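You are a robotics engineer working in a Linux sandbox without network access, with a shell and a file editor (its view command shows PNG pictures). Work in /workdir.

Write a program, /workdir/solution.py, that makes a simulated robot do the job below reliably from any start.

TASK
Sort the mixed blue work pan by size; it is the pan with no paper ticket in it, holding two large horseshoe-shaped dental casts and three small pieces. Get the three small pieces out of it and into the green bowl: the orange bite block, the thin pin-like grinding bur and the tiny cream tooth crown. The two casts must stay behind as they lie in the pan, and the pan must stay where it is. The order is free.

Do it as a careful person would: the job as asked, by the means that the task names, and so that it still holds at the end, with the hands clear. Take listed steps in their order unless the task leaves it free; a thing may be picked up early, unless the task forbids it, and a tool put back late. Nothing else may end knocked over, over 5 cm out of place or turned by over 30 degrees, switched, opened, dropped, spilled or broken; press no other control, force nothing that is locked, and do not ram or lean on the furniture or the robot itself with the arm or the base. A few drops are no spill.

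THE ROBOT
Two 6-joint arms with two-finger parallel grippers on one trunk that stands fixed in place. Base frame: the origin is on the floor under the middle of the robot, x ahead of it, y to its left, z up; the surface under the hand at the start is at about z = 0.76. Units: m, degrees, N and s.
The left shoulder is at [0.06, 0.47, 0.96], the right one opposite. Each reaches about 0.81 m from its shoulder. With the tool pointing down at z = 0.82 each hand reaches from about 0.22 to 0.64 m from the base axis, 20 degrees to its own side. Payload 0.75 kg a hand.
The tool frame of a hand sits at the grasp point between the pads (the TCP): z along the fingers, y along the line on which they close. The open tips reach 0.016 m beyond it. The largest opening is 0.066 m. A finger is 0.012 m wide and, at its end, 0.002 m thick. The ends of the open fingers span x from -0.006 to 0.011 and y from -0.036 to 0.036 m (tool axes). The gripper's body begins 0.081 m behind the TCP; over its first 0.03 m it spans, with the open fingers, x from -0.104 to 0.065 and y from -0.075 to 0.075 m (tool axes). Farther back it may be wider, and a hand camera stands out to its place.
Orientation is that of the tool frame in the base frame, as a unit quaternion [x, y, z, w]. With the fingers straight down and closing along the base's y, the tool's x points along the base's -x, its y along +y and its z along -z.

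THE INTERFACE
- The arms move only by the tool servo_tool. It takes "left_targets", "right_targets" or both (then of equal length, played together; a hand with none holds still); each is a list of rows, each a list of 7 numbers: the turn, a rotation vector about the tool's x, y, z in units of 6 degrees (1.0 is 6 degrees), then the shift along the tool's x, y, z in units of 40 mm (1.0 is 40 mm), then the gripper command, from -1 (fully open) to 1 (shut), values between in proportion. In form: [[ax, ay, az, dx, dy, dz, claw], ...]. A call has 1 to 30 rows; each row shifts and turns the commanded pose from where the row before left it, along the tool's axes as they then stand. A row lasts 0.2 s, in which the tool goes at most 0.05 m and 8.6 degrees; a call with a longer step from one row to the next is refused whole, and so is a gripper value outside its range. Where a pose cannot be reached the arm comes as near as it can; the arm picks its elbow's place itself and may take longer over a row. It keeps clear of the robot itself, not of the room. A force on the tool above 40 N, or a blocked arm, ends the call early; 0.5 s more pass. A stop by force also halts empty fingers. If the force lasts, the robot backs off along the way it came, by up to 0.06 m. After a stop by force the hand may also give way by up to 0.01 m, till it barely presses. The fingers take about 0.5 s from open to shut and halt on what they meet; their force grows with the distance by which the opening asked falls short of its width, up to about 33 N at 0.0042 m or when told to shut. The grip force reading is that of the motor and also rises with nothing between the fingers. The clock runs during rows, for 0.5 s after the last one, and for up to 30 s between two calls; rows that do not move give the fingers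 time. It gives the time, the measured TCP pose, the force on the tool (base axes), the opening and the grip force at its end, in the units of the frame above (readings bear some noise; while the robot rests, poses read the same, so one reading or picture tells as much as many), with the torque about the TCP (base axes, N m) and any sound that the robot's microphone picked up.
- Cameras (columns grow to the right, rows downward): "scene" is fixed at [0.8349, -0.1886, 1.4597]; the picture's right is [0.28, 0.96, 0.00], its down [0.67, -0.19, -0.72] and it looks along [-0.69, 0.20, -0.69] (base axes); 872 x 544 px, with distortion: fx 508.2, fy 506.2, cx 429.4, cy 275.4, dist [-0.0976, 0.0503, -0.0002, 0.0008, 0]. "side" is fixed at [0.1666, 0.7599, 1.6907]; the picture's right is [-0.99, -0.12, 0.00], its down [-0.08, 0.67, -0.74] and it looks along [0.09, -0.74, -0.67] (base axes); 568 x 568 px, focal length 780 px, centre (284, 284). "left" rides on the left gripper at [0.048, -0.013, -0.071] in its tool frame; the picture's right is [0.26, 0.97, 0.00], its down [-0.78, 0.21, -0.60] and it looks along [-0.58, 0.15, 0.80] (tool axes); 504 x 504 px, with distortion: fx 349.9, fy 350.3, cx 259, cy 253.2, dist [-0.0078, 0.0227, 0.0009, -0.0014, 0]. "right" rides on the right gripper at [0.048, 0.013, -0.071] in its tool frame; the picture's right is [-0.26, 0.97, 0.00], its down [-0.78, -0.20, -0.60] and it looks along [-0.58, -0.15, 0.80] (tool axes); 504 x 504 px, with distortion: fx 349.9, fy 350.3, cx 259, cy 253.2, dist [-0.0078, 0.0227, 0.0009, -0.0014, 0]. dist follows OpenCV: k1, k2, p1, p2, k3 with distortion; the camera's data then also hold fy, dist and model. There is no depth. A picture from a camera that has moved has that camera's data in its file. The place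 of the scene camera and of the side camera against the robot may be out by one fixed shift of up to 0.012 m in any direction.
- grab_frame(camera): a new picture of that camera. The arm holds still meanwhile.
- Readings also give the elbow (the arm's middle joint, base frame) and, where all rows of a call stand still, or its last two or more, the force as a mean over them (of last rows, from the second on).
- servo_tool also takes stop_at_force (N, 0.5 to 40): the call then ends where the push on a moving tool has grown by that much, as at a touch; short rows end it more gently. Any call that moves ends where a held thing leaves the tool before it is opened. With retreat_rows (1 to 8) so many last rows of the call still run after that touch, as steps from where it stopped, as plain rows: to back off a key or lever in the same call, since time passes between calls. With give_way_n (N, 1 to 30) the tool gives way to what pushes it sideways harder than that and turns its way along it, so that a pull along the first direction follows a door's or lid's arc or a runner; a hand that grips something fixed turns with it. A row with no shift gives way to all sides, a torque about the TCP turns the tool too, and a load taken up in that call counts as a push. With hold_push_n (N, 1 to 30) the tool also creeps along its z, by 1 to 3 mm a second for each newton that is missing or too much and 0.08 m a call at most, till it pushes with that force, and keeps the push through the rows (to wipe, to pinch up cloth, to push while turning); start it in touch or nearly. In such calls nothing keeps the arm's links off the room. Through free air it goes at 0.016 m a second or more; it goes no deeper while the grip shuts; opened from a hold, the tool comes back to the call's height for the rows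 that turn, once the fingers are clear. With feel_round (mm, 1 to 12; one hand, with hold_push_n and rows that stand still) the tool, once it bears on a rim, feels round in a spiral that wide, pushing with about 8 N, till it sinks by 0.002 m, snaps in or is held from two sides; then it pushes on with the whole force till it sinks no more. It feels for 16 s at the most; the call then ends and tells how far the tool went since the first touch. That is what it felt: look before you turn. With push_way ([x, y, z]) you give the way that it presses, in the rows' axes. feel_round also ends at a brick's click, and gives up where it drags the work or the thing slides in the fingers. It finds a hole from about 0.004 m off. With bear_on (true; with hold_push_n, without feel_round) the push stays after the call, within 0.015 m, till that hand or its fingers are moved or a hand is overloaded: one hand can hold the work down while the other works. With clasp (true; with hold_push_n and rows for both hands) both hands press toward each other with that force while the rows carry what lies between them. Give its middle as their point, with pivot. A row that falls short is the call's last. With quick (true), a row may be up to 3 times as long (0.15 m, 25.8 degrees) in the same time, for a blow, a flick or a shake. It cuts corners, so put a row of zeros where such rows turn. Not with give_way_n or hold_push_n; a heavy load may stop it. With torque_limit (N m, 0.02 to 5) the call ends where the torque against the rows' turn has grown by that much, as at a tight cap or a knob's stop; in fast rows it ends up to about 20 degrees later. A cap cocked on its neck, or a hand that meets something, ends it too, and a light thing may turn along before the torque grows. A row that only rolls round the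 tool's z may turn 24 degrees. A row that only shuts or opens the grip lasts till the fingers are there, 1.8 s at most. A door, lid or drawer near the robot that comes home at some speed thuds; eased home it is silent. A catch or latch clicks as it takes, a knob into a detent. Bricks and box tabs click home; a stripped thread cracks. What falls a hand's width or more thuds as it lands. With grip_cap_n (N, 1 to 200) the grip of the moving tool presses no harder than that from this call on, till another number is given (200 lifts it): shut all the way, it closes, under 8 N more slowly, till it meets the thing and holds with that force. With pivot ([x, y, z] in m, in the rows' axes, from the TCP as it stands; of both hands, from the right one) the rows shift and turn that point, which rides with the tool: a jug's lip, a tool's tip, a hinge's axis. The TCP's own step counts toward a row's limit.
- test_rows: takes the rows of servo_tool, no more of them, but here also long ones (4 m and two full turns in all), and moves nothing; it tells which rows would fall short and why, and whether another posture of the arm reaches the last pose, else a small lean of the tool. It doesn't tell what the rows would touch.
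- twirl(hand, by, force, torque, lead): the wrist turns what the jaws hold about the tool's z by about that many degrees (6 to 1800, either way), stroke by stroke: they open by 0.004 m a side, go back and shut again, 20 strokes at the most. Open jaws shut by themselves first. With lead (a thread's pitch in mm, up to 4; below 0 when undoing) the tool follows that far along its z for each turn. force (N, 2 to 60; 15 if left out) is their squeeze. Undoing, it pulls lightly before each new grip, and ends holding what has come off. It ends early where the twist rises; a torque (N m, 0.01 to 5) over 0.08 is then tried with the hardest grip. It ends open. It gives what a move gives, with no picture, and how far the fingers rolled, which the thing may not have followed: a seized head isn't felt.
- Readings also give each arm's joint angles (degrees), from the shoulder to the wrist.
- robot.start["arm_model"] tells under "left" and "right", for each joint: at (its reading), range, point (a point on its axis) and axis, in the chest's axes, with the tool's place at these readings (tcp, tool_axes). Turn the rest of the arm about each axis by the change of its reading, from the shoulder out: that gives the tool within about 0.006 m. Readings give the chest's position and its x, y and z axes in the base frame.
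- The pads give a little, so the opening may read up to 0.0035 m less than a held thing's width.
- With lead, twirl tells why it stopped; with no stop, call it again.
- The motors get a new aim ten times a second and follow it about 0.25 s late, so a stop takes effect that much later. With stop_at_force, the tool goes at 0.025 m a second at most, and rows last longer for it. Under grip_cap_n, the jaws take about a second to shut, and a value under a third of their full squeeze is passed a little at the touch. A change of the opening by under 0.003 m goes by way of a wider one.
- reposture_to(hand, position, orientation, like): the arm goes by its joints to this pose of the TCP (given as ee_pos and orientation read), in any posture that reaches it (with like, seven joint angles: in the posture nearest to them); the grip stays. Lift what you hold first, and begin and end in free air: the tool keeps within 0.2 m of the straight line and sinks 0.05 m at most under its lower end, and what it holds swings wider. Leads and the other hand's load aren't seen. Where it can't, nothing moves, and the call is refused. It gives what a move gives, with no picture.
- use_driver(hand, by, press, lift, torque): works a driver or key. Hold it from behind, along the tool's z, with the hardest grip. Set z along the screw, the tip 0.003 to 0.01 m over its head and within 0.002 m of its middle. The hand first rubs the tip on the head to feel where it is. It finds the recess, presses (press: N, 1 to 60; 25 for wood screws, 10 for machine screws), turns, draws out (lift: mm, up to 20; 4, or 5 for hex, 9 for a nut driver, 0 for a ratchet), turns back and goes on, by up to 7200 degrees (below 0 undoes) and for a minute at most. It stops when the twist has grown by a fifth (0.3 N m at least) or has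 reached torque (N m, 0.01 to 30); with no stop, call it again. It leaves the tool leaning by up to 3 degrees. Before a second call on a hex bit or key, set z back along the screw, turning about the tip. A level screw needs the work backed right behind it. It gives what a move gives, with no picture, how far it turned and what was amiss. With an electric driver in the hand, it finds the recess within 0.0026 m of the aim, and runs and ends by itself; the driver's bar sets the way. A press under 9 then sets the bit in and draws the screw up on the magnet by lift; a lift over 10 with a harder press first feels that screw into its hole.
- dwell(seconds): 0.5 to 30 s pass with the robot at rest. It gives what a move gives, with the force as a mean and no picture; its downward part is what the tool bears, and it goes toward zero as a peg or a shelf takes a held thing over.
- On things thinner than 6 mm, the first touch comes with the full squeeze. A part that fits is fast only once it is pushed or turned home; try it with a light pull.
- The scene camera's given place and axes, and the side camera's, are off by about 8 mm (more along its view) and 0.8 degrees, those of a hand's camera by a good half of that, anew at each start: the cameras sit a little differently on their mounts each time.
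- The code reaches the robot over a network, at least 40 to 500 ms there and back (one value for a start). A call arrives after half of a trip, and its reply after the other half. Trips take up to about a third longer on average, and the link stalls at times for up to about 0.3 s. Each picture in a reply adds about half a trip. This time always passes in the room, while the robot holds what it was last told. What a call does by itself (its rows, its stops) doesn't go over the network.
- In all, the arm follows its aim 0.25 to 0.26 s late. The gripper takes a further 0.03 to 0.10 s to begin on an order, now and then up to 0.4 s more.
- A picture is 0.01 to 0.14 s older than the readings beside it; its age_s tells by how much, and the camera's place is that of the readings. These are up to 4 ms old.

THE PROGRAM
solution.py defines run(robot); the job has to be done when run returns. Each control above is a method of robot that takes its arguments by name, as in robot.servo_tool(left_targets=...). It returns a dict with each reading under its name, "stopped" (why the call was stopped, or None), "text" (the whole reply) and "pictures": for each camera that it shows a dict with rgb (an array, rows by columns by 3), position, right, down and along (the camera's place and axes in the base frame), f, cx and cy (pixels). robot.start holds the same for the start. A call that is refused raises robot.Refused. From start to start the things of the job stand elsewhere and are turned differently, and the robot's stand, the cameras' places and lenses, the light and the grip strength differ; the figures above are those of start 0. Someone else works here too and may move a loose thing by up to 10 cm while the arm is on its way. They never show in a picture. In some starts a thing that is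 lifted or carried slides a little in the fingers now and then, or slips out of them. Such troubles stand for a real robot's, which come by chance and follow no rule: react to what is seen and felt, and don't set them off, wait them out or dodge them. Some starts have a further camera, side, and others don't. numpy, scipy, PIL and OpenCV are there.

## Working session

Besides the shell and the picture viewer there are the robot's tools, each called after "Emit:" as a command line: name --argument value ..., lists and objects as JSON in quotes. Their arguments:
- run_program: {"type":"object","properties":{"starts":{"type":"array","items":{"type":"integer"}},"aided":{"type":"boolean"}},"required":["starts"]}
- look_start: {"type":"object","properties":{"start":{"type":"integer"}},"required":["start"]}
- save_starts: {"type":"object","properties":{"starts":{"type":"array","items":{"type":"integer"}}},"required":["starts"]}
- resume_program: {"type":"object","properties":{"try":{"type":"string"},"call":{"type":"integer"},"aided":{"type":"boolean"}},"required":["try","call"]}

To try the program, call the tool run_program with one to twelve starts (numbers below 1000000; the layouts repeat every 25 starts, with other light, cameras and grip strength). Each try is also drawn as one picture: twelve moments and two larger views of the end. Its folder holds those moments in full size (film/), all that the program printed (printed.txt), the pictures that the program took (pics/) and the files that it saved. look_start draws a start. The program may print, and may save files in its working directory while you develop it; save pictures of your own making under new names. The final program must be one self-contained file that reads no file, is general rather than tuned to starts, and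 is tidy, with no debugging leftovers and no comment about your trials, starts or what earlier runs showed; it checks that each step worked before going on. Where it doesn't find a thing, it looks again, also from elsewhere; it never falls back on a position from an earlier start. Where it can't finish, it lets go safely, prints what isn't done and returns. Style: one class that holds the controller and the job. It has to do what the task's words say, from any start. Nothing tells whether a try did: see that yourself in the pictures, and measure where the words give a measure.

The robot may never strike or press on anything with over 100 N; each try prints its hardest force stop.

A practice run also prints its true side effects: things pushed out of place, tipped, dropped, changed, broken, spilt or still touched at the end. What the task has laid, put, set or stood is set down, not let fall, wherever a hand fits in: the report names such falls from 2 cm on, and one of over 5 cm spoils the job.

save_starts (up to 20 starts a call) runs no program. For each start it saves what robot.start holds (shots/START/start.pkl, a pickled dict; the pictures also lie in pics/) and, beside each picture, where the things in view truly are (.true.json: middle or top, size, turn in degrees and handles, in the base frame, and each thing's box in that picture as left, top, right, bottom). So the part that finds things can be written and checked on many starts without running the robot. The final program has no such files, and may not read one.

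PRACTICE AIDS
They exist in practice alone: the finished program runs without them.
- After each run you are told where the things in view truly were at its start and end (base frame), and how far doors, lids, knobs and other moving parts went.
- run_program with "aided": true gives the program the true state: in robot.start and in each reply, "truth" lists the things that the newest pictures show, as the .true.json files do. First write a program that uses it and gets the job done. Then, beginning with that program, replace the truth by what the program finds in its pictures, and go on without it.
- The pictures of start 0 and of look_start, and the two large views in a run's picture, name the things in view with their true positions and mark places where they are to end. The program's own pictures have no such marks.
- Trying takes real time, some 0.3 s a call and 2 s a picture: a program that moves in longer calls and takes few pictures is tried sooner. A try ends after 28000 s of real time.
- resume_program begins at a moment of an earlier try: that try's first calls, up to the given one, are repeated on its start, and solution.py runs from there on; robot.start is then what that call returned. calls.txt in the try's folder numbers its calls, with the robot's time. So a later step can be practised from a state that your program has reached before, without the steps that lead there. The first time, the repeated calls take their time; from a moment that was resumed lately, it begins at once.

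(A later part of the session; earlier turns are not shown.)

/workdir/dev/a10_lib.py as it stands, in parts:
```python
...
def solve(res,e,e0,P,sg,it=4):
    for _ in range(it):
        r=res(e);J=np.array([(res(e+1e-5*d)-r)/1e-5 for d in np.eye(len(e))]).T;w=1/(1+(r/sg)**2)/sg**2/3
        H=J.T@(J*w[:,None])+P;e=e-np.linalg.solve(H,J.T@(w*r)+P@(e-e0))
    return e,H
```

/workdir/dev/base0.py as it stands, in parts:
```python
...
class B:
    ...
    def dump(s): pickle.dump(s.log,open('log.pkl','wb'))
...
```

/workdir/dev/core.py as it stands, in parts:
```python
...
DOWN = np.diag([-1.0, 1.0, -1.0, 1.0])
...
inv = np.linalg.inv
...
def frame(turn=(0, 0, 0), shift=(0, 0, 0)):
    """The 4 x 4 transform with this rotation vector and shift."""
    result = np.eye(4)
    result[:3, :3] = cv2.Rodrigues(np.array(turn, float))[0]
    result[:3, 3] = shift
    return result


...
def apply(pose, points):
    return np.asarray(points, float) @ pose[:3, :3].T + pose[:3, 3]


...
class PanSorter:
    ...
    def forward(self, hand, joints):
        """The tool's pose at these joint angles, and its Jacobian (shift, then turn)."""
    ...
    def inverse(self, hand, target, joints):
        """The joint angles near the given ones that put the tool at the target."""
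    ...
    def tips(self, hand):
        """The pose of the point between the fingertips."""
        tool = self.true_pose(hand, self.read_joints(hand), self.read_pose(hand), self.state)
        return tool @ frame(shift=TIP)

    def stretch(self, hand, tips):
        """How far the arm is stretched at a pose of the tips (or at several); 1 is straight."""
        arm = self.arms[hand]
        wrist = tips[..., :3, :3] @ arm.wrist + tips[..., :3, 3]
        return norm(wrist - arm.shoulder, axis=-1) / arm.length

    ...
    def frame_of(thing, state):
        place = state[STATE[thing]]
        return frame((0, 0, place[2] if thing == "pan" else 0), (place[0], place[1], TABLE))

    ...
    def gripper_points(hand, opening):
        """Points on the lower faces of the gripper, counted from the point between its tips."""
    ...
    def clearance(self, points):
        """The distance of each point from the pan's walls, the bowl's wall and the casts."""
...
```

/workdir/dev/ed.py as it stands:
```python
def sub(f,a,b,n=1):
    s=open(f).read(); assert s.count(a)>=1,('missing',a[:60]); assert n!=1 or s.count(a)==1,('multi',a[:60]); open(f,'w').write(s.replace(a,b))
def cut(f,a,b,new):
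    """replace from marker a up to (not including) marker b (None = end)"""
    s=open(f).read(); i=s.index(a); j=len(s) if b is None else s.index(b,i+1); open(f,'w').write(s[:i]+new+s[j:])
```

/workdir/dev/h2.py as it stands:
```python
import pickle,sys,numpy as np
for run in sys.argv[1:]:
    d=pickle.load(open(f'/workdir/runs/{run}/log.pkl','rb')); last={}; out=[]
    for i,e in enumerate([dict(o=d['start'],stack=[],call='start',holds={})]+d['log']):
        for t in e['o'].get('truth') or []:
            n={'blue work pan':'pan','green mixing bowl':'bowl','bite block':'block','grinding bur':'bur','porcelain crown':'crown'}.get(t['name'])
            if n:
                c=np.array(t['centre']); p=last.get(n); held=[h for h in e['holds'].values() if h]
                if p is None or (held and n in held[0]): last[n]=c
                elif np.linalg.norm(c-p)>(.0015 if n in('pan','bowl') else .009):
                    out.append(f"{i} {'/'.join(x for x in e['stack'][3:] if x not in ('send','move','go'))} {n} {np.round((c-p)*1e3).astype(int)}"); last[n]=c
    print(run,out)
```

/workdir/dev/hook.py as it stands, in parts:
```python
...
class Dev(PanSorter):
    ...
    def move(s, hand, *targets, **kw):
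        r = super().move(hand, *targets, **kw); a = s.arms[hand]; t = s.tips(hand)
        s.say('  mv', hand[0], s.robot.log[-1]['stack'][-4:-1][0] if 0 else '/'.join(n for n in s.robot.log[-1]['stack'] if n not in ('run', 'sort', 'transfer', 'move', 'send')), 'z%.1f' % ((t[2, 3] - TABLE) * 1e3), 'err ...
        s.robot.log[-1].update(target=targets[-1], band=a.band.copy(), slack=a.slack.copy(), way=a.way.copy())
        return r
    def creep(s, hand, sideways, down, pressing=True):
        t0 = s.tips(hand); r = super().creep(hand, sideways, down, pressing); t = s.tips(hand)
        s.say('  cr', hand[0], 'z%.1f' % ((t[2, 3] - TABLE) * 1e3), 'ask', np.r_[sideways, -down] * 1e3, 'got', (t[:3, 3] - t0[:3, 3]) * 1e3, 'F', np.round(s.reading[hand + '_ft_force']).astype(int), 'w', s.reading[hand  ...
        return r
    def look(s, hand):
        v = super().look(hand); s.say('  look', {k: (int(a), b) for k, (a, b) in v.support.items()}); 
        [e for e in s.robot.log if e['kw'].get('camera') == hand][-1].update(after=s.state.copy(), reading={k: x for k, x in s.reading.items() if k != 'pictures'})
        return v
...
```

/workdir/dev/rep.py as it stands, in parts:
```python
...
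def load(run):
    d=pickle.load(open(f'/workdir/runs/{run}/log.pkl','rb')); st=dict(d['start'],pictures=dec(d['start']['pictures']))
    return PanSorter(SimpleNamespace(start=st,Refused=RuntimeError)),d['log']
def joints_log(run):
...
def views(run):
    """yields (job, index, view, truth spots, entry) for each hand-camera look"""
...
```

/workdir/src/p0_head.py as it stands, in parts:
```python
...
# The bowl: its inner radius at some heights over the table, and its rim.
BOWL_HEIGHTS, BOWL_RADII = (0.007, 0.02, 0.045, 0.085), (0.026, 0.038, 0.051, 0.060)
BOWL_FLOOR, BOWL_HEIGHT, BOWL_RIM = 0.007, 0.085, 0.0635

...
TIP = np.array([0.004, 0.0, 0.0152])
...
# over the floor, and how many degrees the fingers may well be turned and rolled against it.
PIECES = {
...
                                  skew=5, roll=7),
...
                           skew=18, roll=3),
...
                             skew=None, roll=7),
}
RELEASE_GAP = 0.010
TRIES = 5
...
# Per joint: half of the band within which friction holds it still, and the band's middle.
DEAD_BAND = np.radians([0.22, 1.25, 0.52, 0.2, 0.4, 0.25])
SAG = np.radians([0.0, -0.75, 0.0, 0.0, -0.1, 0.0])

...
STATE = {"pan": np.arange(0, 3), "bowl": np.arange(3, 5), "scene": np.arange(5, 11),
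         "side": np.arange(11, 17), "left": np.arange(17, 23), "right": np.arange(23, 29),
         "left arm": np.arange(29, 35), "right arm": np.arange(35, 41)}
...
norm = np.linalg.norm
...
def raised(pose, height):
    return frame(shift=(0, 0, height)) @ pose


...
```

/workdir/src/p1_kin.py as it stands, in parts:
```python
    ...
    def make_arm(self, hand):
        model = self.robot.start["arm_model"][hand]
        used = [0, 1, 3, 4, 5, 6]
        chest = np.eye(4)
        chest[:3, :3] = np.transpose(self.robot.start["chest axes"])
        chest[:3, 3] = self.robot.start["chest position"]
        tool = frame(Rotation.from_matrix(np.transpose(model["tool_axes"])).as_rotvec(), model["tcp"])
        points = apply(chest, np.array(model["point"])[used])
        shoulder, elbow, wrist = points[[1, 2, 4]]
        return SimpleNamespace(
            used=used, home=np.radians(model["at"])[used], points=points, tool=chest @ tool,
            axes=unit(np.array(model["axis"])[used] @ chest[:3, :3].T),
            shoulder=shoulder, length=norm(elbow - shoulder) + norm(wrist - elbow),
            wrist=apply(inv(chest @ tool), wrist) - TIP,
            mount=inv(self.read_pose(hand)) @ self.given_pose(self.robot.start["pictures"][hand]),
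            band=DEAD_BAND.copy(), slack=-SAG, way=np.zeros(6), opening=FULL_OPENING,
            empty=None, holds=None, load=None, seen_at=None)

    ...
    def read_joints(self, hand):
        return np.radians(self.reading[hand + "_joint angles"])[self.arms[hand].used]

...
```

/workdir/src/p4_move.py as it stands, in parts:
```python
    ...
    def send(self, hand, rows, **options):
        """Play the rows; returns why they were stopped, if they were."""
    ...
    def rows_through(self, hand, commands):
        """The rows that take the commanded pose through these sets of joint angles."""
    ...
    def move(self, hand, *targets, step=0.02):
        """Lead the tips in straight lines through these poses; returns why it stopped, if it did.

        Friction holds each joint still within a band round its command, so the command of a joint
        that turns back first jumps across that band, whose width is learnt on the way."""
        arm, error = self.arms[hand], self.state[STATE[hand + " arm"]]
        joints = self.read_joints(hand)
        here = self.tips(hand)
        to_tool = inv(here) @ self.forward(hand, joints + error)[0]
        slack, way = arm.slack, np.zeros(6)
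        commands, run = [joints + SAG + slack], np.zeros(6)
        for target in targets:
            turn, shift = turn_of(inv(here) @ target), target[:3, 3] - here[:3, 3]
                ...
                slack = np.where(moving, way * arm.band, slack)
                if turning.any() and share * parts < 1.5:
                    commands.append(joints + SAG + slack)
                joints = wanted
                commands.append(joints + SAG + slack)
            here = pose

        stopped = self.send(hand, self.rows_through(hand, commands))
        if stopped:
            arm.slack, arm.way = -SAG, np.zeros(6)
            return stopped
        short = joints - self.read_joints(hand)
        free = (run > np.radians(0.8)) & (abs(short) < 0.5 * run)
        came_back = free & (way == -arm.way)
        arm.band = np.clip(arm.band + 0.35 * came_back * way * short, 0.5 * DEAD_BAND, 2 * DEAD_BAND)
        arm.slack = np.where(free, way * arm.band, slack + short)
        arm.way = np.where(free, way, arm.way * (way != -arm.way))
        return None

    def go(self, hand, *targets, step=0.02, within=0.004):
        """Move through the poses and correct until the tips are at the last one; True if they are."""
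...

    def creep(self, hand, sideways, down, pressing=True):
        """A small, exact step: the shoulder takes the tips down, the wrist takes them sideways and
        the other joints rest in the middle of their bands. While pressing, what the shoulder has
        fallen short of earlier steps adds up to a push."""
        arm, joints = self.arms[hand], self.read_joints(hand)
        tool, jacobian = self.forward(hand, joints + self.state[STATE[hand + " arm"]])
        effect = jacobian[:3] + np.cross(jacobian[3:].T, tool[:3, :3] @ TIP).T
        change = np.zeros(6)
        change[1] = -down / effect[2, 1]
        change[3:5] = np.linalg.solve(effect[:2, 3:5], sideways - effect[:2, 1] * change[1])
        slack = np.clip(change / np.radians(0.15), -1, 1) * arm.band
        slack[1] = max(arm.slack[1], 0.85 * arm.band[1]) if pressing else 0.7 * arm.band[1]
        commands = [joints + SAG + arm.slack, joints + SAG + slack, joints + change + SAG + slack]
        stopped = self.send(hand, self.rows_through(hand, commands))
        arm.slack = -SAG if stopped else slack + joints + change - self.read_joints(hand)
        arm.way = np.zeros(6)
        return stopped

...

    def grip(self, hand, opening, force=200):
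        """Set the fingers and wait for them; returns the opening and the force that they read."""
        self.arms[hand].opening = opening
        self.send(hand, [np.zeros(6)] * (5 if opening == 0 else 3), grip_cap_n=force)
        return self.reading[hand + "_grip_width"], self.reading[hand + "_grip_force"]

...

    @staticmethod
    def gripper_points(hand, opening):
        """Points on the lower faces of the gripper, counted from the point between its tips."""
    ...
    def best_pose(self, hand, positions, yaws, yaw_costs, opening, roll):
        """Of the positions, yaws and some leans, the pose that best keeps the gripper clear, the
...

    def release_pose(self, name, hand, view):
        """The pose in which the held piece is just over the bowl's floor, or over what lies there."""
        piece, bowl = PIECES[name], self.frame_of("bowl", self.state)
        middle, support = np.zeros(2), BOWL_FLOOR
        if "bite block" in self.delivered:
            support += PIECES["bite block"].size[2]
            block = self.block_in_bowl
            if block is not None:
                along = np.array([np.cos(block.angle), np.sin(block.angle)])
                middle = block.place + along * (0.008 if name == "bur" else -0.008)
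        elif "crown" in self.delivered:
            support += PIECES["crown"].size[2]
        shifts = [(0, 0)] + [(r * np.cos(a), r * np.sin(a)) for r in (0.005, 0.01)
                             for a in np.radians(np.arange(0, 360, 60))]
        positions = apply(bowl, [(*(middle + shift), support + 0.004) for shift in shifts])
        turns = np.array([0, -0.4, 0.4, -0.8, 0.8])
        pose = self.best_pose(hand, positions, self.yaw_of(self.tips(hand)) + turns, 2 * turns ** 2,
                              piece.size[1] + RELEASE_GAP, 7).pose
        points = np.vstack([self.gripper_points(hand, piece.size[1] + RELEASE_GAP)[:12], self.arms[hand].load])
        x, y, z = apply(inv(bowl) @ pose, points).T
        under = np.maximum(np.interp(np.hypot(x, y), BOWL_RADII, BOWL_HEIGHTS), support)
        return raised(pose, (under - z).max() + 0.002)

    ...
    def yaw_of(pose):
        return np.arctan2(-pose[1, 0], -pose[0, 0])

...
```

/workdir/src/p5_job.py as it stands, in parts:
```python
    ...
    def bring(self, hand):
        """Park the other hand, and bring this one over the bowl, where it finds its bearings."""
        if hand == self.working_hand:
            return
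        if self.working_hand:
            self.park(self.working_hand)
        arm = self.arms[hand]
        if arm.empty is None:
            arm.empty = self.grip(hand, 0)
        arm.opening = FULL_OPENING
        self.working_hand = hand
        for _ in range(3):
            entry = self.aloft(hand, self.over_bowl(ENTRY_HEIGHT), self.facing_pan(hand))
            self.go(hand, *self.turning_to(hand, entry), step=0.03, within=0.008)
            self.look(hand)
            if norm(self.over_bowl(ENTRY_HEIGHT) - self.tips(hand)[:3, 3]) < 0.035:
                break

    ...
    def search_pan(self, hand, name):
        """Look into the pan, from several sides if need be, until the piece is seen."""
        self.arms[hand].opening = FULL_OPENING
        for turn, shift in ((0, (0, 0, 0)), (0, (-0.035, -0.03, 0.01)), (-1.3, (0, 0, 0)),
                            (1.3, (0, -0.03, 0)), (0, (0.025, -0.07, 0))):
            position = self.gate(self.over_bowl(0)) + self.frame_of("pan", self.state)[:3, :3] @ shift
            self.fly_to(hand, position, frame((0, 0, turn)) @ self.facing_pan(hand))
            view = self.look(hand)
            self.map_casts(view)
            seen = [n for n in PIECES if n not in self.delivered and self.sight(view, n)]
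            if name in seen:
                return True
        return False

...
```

```bash
cd /workdir; export OMP_NUM_THREADS=1; sed -n '/PICK crown/,$p' runs/009_start10/trace.txt | cut -c1-130; grep "plan crown left" runs/009_start10/trace.txt | head -1; python - <<'EOF'
import sys; sys.path.insert(0,'dev')
from rep import *
np.set_printoptions(precision=1,suppress=True,linewidth=220)
j,log=load('009_start10')
for i in (38,78,110,114,116,117,118,119):
    e=log[i-1]; j.reading=e['o']; j.state=e['state']
    if 'left_ee_pos' not in j.reading: continue
    t=j.tips('left'); T={x['name']:x for x in e['o']['truth']}
    P=apply(t,j.gripper_points('left',.011)); c=j.clearance(P)
    print(i,'tips',t[:3,3]*1e3,Rotation.from_matrix(t[:3,:3]@DOWN[:3,:3]).as_euler('ZYX',degrees=True),'bowl est',j.state[3:5]*1e3,'room %.1f'%(c.min()*1e3),j.gripper_points('left',.011)[c.argmin()]*1e3,[(n[:5],T[n]['centre']) for n in ('green mixing bowl','porcelain crown','bite block') if n in T])
EOF
ls runs/009_start10/film
```

```text
 99 157.4 PICK crown left -> True
100 161.3   mv l put/go z104.4 err [-1.1 -1.3 -0.6] rot0.4 F [ 10 -18  -4] w 0.0105
101 161.3   look {'pan': (31, 31), 'bowl': (23, 23)}
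102 163.7   mv l put/go z105.2 err [ 2.4  2.9  0.2] rot0.6 F [ 11 -20   0] w 0.0105
103 165.8   mv l put/go z41.6 err [ 2.5  5.0  4.2] rot0.6 F [ 2 -4  5] w 0.0105
104 167.0   mv l put/go z38.7 err [ 7.1  0.2  1.3] rot0.6 F [-10  17   1] w 0.0105
105 168.3   mv l put/go z40.9 err [ 5.7  2.0  3.5] rot0.7 F [ 12 -18  -3] w 0.0105
106 169.5   mv l put/go z39.4 err [ 7.2 -0.7  2.1] rot0.8 F [-10  16   1] w 0.0105
107 170.8   mv l put/go z40.3 err [ 5.8 -0.3  2.9] rot0.7 F [ 11 -18  -6] w 0.0105
108 172.0   cr l z42.1 ask [-5.8  0.3 -0.0] got [-0.5 -0.3  1.9] F [-8 12  0] w 0.0105
109 173.3   cr l z44.1 ask [-5.3  0.5 -0.0] got [ 0.6  0.8  1.9] F [-7 13  2] w 0.0105
110 174.5   cr l z32.2 ask [ -0.0  -0.0 -11.8] got [  5.6   0.6 -11.9] F [-8 13  4] w 0.0105
111 175.8   cr l z29.9 ask [-11.5  -0.9  -4.7] got [-6.4 -1.6 -2.3] F [-9 14  2] w 0.0105
112 177.0   cr l z28.5 ask [-5.1  0.7 -3.3] got [-0.3  0.1 -1.4] F [-11  17   0] w 0.0105
113 178.2   cr l z29.0 ask [-4.7  0.6 -2.5] got [ 0.4  0.3  0.5] F [-9 12  2] w 0.0105
114 179.5   cr l z27.4 ask [-0.0  0.0 -2.8] got [ 4.7  0.3 -1.6] F [-8 10  3] w 0.0105
115 180.8   cr l z28.8 ask [-9.8 -0.0 -1.8] got [-3.8 -0.3  1.4] F [-9 13  2] w 0.0105
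116 182.0   cr l z28.2 ask [-0.0  0.0 -2.7] got [ 3.7  0.2 -0.6] F [-10  16   3] w 0.0105
117 183.2   cr l z27.6 ask [-0.0  0.0 -2.3] got [ 5.0 -0.4 -0.5] F [-11  16   3] w 0.0105
118 184.5   cr l z30.2 ask [ 0.0  0.0 -0.0] got [ 4.9 -0.4  2.5] F [-13  15   2] w 0.0105
118 184.5 LOWER left -> True
119 185.9 GRIP left 0.0225 -> (0.0222, 0.1)
120 187.8   mv l put/go z50.7 err [ 5.4  1.5  3.3] rot0.7 F [  7 -11  -6] w 0.0222
120 187.8 PUT crown left -> True
121 189.2   mv l check_bowl/go z72.2 err [-0.1 -3.0  2.2] rot0.6 F [ 1  0 -8] w 0.0305
122 189.2   look {'pan': (36, 39), 'bowl': (10, 10)}
122 189.2 CHECK_BOWL crown left -> True
123 191.7   mv l park/rise/go z104.8 err [ 0.6 -1.2 -0.2] rot0.1 F [ 0  0 -8] w 0.0305
124 193.6   mv l park/go z160.9 err [ 0.1  0.1  0.9] rot0.2 F [-1  1 -9] w 0.0305
125 196.7   mv l park/go z162.9 err [-0.7 -1.5  2.9] rot1.2 F [ 9 -7  0] w 0.0305
 82 128.5   plan crown left [-45.0   0.0   0.0] cost 0.0 room 13 st 0.903
38 tips [304.6  32.3 786.4] [-88.5   0.6  -1.1] bowl est [303.4  31.3] room 17.3 [-26.8  37.5 -72. ] [('green', [0.312, 0.03, 0.803]), ('porce', [0.455, 0.09, 0.768]), ('bite ', [0.313, 0.029, 0.786])]
78 tips [305.   43.8 780.7] [-160.7   -0.4   -4.9] bowl est [303.5  30.5] room 12.2 [ 58.    1.  -77.2] [('green', [0.312, 0.03, 0.803]), ('porce', [0.456, 0.094, 0.768]), ('bite ', [0.313, 0.033, 0.77])]
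110 tips [316.3  27.8 792.2] [-44.1   0.2  -1. ] bowl est [303.8  30.2] room 9.7 [-23.1  32.5 -60. ] [('green', [0.312, 0.03, 0.803]), ('porce', [0.324, 0.028, 0.798]), ('bite ', [0.313, 0.033, 0.77])]
114 tips [314.6  26.9 787.4] [-42.3   2.7  -4.3] bowl est [303.8  30.2] room 4.6 [-23.1  32.5 -60. ] [('green', [0.312, 0.03, 0.803]), ('porce', [0.323, 0.027, 0.793]), ('bite ', [0.313, 0.033, 0.77])]
116 tips [314.5  26.8 788.2] [-41.9   3.9  -5.7] bowl est [303.8  30.2] room 2.8 [-23.1  32.5 -60. ] [('green', [0.312, 0.03, 0.803]), ('porce', [0.323, 0.027, 0.794]), ('bite ', [0.313, 0.033, 0.77])]
117 tips [319.5  26.4 787.6] [-41.8   3.7  -5.6] bowl est [303.8  30.2] room -2.0 [-23.1  32.5 -60. ] [('green', [0.315, 0.031, 0.804]), ('porce', [0.327, 0.027, 0.793]), ('bite ', [0.314, 0.034, 0.772])]
118 tips [324.4  26.  790.2] [-41.8   3.3  -5.7] bowl est [303.8  30.2] room -1.2 [-19.5  27.5 -48. ] [('green', [0.319, 0.031, 0.804]), ('porce', [0.332, 0.026, 0.796]), ('bite ', [0.318, 0.034, 0.771])]
119 tips [325.3  25.2 791.6] [-41.9   3.2  -5.8] bowl est [303.8  30.2] room -1.6 [-19.5  27.5 -48. ] [('green', [0.322, 0.031, 0.805]), ('porce', [0.334, 0.025, 0.782]), ('bite ', [0.32, 0.033, 0.772])]
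00_0s.png
01_18s.png
02_32s.png
03_50s.png
04_62s.png
05_82s.png
06_95s.png
07_114s.png
08_127s.png
09_152s.png
10_171s.png
11_197s.png
```

```bash
cd /workdir; export OMP_NUM_THREADS=1; python - <<'EOF'
import sys; sys.path.insert(0,'dev')
from rep import *
np.set_printoptions(precision=1,suppress=True,linewidth=220,floatmode='fixed',sign=' ')
for r in joints_log('009_start10'):
    if 99<r['i']<121: print(r['i'],'q',np.degrees(r['q0']),'dc',np.degrees(r['dc'][:5]),'lag',np.degrees(r['lag0']),r['o']['left_wrist_torque'],[l for l in r['o']['text'].split('\n') if not l.startswith(('left_','right_','chest','time','left joints'))])
    if r['i']==107: print(np.degrees(r['e']['band']))
EOF
```

```text
100 q [ 60.4  36.3  70.5   0.8  73.1  17.0] dc [ 16.5 -13.1  13.1   0.6   1.1] lag [-0.3 -2.2  0.9  0.5  0.1 -0.1] [-0.31, -0.35, -0.03] []
102 q [ 60.0  35.5  71.4   0.8  71.7  16.2] dc [-0.3 -0.4  0.2 -0.1 -1.7] lag [-0.3 -1.8  0.3  0.4 -0.2 -0.2] [0.45, 0.11, -0.02] []
103 q [ 59.9  40.3  75.8   0.6  62.6  16.4] dc [ 0.2  7.3  4.1 -0.1 -9.0] lag [ 0.0  0.7 -0.0  0.5 -0.2  0.4] [0.42, 0.17, -0.07] []
104 q [ 59.8  41.5  74.2   0.6  62.7  16.6] dc [-0.1  1.0 -2.3  0.1  0.5] lag [ 0.1  0.5 -0.7  0.6  0.2  0.0] [-0.32, -0.29, 0.0] []
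105 q [ 59.7  40.7  75.2   0.8  62.2  16.6] dc [ 0.1 -2.9  1.4 -0.0 -0.5] lag [ 0.3 -1.6 -0.3  0.4  0.2  0.1] [0.45, 0.19, -0.02] []
106 q [ 59.7  41.3  74.3   0.9  62.3  16.5] dc [-0.1  2.7 -1.3  0.1  0.4] lag [ 0.2  0.5 -0.7  0.3  0.5  0.2] [-0.32, -0.33, -0.06] []
107 q [ 59.9  41.1  74.5   0.7  62.4  16.6] dc [ 0.1 -2.7  1.2 -0.1 -0.0] lag [ 0.1 -2.0  0.3  0.4  0.4  0.1] [0.03, -0.08, -0.09] []
[ 0.1  1.3  0.6  0.2  0.2  0.4]
108 q [ 59.5  41.0  74.2   1.8  63.0  16.1] dc [-0.5  2.1 -1.0  1.1  0.7] lag [-0.1  0.2 -0.4  0.4  0.5  0.0] [-0.32, -0.34, 0.0] []
109 q [ 59.2  41.1  73.7   2.3  63.8  16.0] dc [-0.4  0.1 -0.3  0.9  0.6] lag [-0.2  0.2 -0.2  0.8  0.3 -0.4] [-0.23, -0.23, -0.05] []
110 q [ 58.7  42.6  73.4   2.3  62.7  15.5] dc [-0.3  1.4 -0.5 -0.9 -1.4] lag [ 0.0  0.2 -0.4 -0.1  0.0  0.0] [0.28, 0.3, 0.03] []
111 q [ 58.4  43.1  72.9   4.9  63.5  15.1] dc [-0.5  0.7 -0.3  3.2  1.3] lag [-0.2  0.4 -0.2  0.5  0.5 -0.1] [-0.33, -0.35, 0.01] []
112 q [ 58.1  43.6  72.3   5.8  64.3  14.9] dc [-0.3  0.4 -0.5  0.7  0.4] lag [-0.2  0.3 -0.2  0.3  0.1 -0.3] [-0.3, -0.34, 0.03] []
113 q [ 57.8  43.8  71.9   6.4  64.9  14.6] dc [-0.3  0.4 -0.6  0.8  0.8] lag [-0.2  0.4 -0.4  0.5  0.3 -0.1] [-0.3, -0.36, -0.02] []
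114 q [ 57.3  44.2  71.5   6.4  64.6  14.1] dc [-0.3  0.3 -0.4 -0.6 -0.7] lag [ 0.0  0.4 -0.4 -0.1 -0.0  0.0] [0.32, 0.34, 0.05] []
115 q [ 57.0  44.5  70.9   8.2  66.0  13.8] dc [-0.5  0.2 -0.4  2.5  1.7] lag [-0.2  0.3 -0.2  0.6  0.3 -0.1] [-0.31, -0.33, -0.06] []
116 q [ 56.6  44.7  70.5   8.2  66.0  13.4] dc [-0.3  0.4 -0.6 -0.7 -0.6] lag [-0.0  0.5 -0.4 -0.1 -0.3 -0.0] [0.33, 0.29, 0.01] []
117 q [ 56.2  45.1  69.8   8.1  66.0  13.1] dc [-0.4  0.3 -0.4  0.0  0.0] lag [-0.0  0.4 -0.1 -0.0 -0.2 -0.1] [-0.11, 0.01, 0.09] []
118 q [ 55.8  45.2  69.1   8.1  66.3  12.7] dc [-0.4 -0.1 -0.7 -0.1  0.4] lag [-0.0  0.1 -0.2 -0.1 -0.1 -0.0] [-0.37, -0.31, 0.08] []
119 q [ 55.8  45.2  68.8   8.0  66.5  12.7] dc [-0.0 -0.0  0.0 -0.0 -0.0] lag [-0.0  0.1  0.1 -0.0 -0.3 -0.0] [-0.27, -0.04, 0.11] []
120 q [ 59.8  39.8  74.7   0.8  63.5  16.6] dc [ 4.2 -7.1  5.8 -7.1 -2.6] lag [ 0.2 -1.6  0.0  0.0  0.1  0.2] [-0.05, 0.02, 0.02] []
```

View /workdir/runs/009_start10/film/10_171s.png

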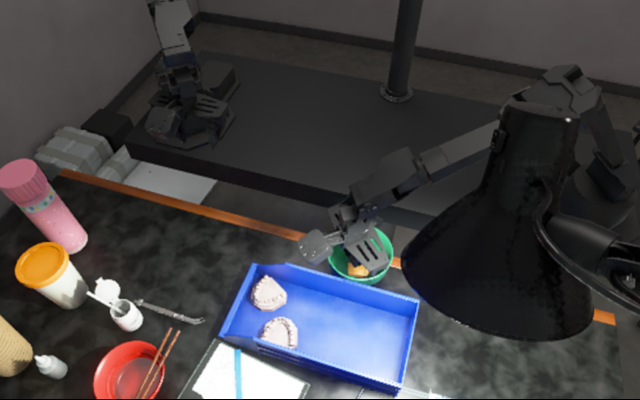

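```bash
cd /workdir; export OMP_NUM_THREADS=1; python - <<'EOF'
import sys; sys.path.insert(0,'dev')
from rep import *
np.set_printoptions(precision=2,suppress=True,linewidth=220,floatmode='fixed',sign=' ')
runs=['005_start1','006_start0','006_start2','006_start4','006_start5','009_start5','009_start3','009_start10']
D={}
for run in runs:
    j,_=load(run); R=joints_log(run); out=[]
    for r in R:
        if 'move' not in r['stack']: continue
        h=r['h']; rows=r['e']['kw'][h+'_targets']; qc=r['q']+r['lag']; P=j.forward(h,qc)[0]; qs=[qc]
        for row in rows[::-1][:4]:
            P=P@inv(frame(np.radians(6*np.array(row[:3])),.04*np.array(row[3:6]))); qs.append(j.inverse(h,P,qs[-1]))
        v=np.degrees(qs[1]-qs[2]) if len(qs)>2 else np.zeros(6)
        out.append((h,np.degrees(r['dq']),np.degrees(r['lag0']),v,j.stretch(h,r['tips'])))
    D[run]=out
pickle.dump(D,open('/tmp/D.pkl','wb'))
for k in range(6):
    print('joint',k)
    for lo,hi in ((.05,.3),(.3,.7),(.7,1.5),(1.5,9)):
        s=''
        for sg in (1,-1):
            L=np.array([o[2][k] for run in runs for o in D[run] if lo<sg*o[3][k]<hi and sg*o[1][k]>.3])
            s+=f'  {sg:+d}: n={len(L):3d} mean {L.mean() if len(L) else 0:5.2f} sd {L.std() if len(L) else 0:4.2f}'
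        print('  v',lo,hi,s)
    print('  per run', [tuple(np.round([np.median([o[2][k] for o in D[run] if sg*o[3][k]>.05 and sg*o[1][k]>.3] or [9]) for sg in (1,-1)],2).tolist()) for run in runs])
EOF
```

```text
joint 0
  v 0.05 0.3   +1: n= 15 mean  0.19 sd 0.08  -1: n= 15 mean -0.12 sd 0.10
  v 0.3 0.7   +1: n= 12 mean  0.15 sd 0.14  -1: n= 18 mean -0.17 sd 0.11
  v 0.7 1.5   +1: n= 17 mean  0.24 sd 0.14  -1: n= 11 mean -0.19 sd 0.08
  v 1.5 9   +1: n= 24 mean  0.11 sd 0.16  -1: n= 36 mean  0.01 sd 0.26
  per run [(0.11, -0.06), (0.15, -0.13), (0.25, -0.1), (0.2, -0.01), (0.12, -0.11), (0.15, -0.09), (0.16, -0.2), (0.09, -0.19)]
joint 1
  v 0.05 0.3   +1: n= 23 mean  0.29 sd 0.19  -1: n= 11 mean -1.95 sd 0.20
  v 0.3 0.7   +1: n= 39 mean  0.42 sd 0.23  -1: n= 42 mean -2.01 sd 0.33
  v 0.7 1.5   +1: n= 63 mean  0.40 sd 0.25  -1: n= 93 mean -1.95 sd 0.37
  v 1.5 9   +1: n= 50 mean  0.34 sd 0.32  -1: n= 38 mean -0.89 sd 0.64
  per run [(0.5, -1.62), (0.38, -1.91), (0.36, -1.71), (0.49, -1.77), (0.37, -2.07), (0.52, -1.95), (0.38, -1.97), (0.17, -1.81)]
joint 2
  v 0.05 0.3   +1: n= 32 mean  0.42 sd 0.27  -1: n= 29 mean -0.01 sd 0.43
  v 0.3 0.7   +1: n= 49 mean  0.57 sd 0.28  -1: n= 59 mean -0.16 sd 0.38
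  v 0.7 1.5   +1: n= 31 mean  0.64 sd 0.42  -1: n= 49 mean -0.32 sd 0.48
  v 1.5 9   +1: n= 61 mean  0.31 sd 0.26  -1: n= 55 mean -0.18 sd 0.49
  per run [(0.28, -0.49), (0.71, -0.35), (0.49, -0.17), (0.52, -0.31), (0.53, -0.06), (0.2, -0.1), (0.33, -0.18), (0.23, -0.13)]
joint 3
  v 0.05 0.3   +1: n= 36 mean  0.17 sd 0.26  -1: n= 34 mean  0.07 sd 0.28
  v 0.3 0.7   +1: n= 19 mean  0.08 sd 0.25  -1: n= 17 mean -0.01 sd 0.31
  v 0.7 1.5   +1: n=  8 mean  0.30 sd 0.25  -1: n=  6 mean  0.14 sd 0.43
  v 1.5 9   +1: n=  4 mean  0.20 sd 0.18  -1: n= 10 mean  0.03 sd 0.18
  per run [(0.07, -0.25), (0.12, 0.3), (0.34, 0.37), (0.25, -0.09), (-0.08, -0.15), (-0.14, -0.06), (0.25, 0.16), (0.33, 0.11)]
joint 4
  v 0.05 0.3   +1: n= 18 mean -0.23 sd 0.21  -1: n= 44 mean -0.31 sd 0.30
  v 0.3 0.7   +1: n= 35 mean -0.09 sd 0.33  -1: n= 43 mean -0.42 sd 0.34
  v 0.7 1.5   +1: n= 67 mean -0.01 sd 0.29  -1: n= 46 mean -0.47 sd 0.27
  v 1.5 9   +1: n= 77 mean  0.21 sd 0.28  -1: n= 60 mean -0.42 sd 0.31
  per run [(0.23, -0.36), (-0.09, -0.55), (0.1, -0.42), (0.21, -0.44), (-0.19, -0.37), (0.05, -0.17), (0.11, -0.36), (-0.05, -0.16)]
joint 5
  v 0.05 0.3   +1: n= 46 mean  0.06 sd 0.21  -1: n= 43 mean -0.09 sd 0.21
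  v 0.3 0.7   +1: n= 23 mean  0.12 sd 0.24  -1: n= 21 mean -0.10 sd 0.20
  v 0.7 1.5   +1: n= 13 mean  0.31 sd 0.27  -1: n=  6 mean -0.36 sd 0.17
  v 1.5 9   +1: n= 47 mean  0.10 sd 0.26  -1: n= 42 mean -0.07 sd 0.35
  per run [(0.04, -0.05), (0.12, -0.17), (-0.04, -0.35), (0.18, -0.01), (0.17, -0.04), (0.26, 0.09), (0.06, -0.24), (0.09, -0.24)]
```

```bash
cd /workdir; cat > /tmp/e3.py <<'EOF'
import sys; sys.path.insert(0,'dev')
from ed import *
cut('src/p4_move.py','    def creep(','    def grip(','''    def creep(self, hand, sideways, down, slack):
        """A small, exact step in which the shoulder takes the tips down and the wrist takes them
        sideways. The commands first go to the given places within the joints' friction bands."""
        arm, joints = self.arms[hand], self.read_joints(hand)
        tool, jacobian = self.forward(hand, joints + self.state[STATE[hand + " arm"]])
        effect = jacobian[:3] + np.cross(jacobian[3:].T, tool[:3, :3] @ TIP).T
        change = np.zeros(6)
        change[1] = -down / effect[2, 1]
        change[3:5] = np.linalg.solve(effect[:2, 3:5], sideways - effect[:2, 1] * change[1])
        commands = [joints + SAG + arm.slack, joints + change + SAG + slack]
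        stopped = self.send(hand, self.rows_through(hand, commands))
        arm.slack = -SAG if stopped else slack + joints + change - self.read_joints(hand)
        return stopped

    def lower(self, hand, target, beyond=0.0):
        """Creep down to the target, or that much beyond it; True if the tips met something first."""
        arm = self.arms[hand]
        slack = np.r_[0, 0.85 * arm.band[1], 0, arm.slack[3:]]
        held_back, free_force = 0.0, None
        for count in range(30):
            tips = self.tips(hand)[:3, 3]
            sideways, height = target[:2, 3] - tips[:2], tips[2] - target[2, 3]
            step = min(max(0.6 * (height - 0.002), 0.0015), height + beyond)
            if count < 3 and norm(sideways) > 0.0015 + 0.2 * max(height, 0):
                step = 0.0
            elif step < 0.0007:
                return False
            if self.creep(hand, 0.7 * sideways * (held_back < 0.0015), step, slack):
                return True
            slack = arm.slack.copy()
            sunk, force = tips[2] - self.tips(hand)[2, 3], self.reading[hand + "_ft_force"][2]
            held_back = max(0.0, held_back + step - sunk)
            if sunk > 0.0007 or free_force is None:
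                held_back, free_force = min(held_back, 0.001), max(force, 3.0)
            elif held_back > 0.007 or (held_back > 0.002 and force > free_force + 3):
                slack[1] = 0.7 * arm.band[1]
                self.creep(hand, np.zeros(2), 0.0, slack)
                return True
        return False

''')
cut('src/p4_move.py','        if stopped:\n            arm.slack, arm.way','    def go(','''        if stopped:
            arm.slack = -SAG
            return stopped
        short = joints - self.read_joints(hand)
        lesson = short * (run > np.radians(0.15))
        arm.band = np.clip(arm.band + 0.15 * way * lesson, 0.7 * DEAD_BAND, DEAD_BAND + np.radians(0.3))
        arm.slack = slack + short - np.where(abs(lesson) > np.radians(0.8), 0.7, 0.35) * lesson
        return None

''')
sub('src/p4_move.py','that turns back first jumps across that band, whose width is learnt on the way.','that turns back first jumps across that band, which is learnt from how the moves end.')
sub('src/p1_kin.py',' way=np.zeros(6),','')
sub('src/p0_head.py','DEAD_BAND = np.radians([0.22, 1.25, 0.52, 0.2, 0.4, 0.25])\nSAG = np.radians([0.0, -0.75, 0.0, 0.0, -0.1, 0.0])','DEAD_BAND = np.radians([0.17, 1.16, 0.4, 0.1, 0.22, 0.13])\nSAG = np.radians([0.0, -0.77, 0.12, 0.05, -0.2, 0.0])')
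sub('src/p0_head.py','BOWL_HEIGHTS, BOWL_RADII = (0.007, 0.02, 0.045, 0.085), (0.026, 0.038, 0.051, 0.060)\nBOWL_FLOOR, BOWL_HEIGHT, BOWL_RIM = 0.007','BOWL_HEIGHTS, BOWL_RADII = (0.004, 0.018, 0.045, 0.085), (0.028, 0.039, 0.051, 0.060)\nBOWL_FLOOR, BOWL_HEIGHT, BOWL_RIM = 0.004')
cut('src/p0_head.py','PIECES = {','RELEASE_GAP','''PIECES = {
    "bur": SimpleNamespace(size=(0.027, 0.0024, 0.003), opening=0.014, force=200, tips=0.0,
                           skew=18, roll=3),
    "crown": SimpleNamespace(size=(0.010, 0.010, 0.010), opening=0.025, force=12, tips=0.0025,
                             skew=None, roll=7),
    "bite block": SimpleNamespace(size=(0.050, 0.026, 0.012), opening=0.046, force=15, tips=0.0035,
                                  skew=5, roll=7),
}
''')
cut('src/p4_move.py','    def release_pose(','    @staticmethod\n    def yaw_of','''    def release_pose(self, name, hand):
        """The pose in which the held piece is just over the bowl's floor, or over what lies there."""
        bowl, load = self.frame_of("bowl", self.state), self.arms[hand].load
        opening = PIECES[name].size[1] + RELEASE_GAP
        support = BOWL_FLOOR + max([PIECES[other].size[2] for other in self.delivered], default=0)
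        shifts = [(0, 0)] + [(r * np.cos(a), r * np.sin(a)) for r in (0.005, 0.01)
                             for a in np.radians(np.arange(0, 360, 60))]
        tips = self.tips(hand)
        middle = -(tips[:3, :3] @ load.mean(0))[:2]
        positions = apply(bowl, [(*(middle + shift), support + 0.004) for shift in shifts])
        turns = np.array([0, -0.4, 0.4, -0.8, 0.8])
        pose = self.best_pose(hand, positions, self.yaw_of(tips) + turns, 2 * turns ** 2, opening, 7).pose
        x, y, z = apply(inv(bowl) @ pose, np.vstack([self.gripper_points(hand, opening)[:12], load])).T
        under = np.maximum(np.interp(np.hypot(x, y), BOWL_RADII, BOWL_HEIGHTS), support)
        return raised(pose, (under - z).max() + 0.001)

''')
sub('src/p5_job.py','''            view = self.look(hand)
            target = self.release_pose(name, hand, view)''','''            self.look(hand)
            target = self.release_pose(name, hand)''')
sub('dev/hook.py','def creep(s, hand, sideways, down, pressing=True)','def creep(s, hand, sideways, down, slack)')
sub('dev/hook.py','super().creep(hand, sideways, down, pressing)','super().creep(hand, sideways, down, slack)')
sub('dev/hook.py',', way=a.way.copy()','')
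EOF
python /tmp/e3.py; dev/mk.sh dev/hook.py; python -c "import solution"
```

```text
(no output)
```

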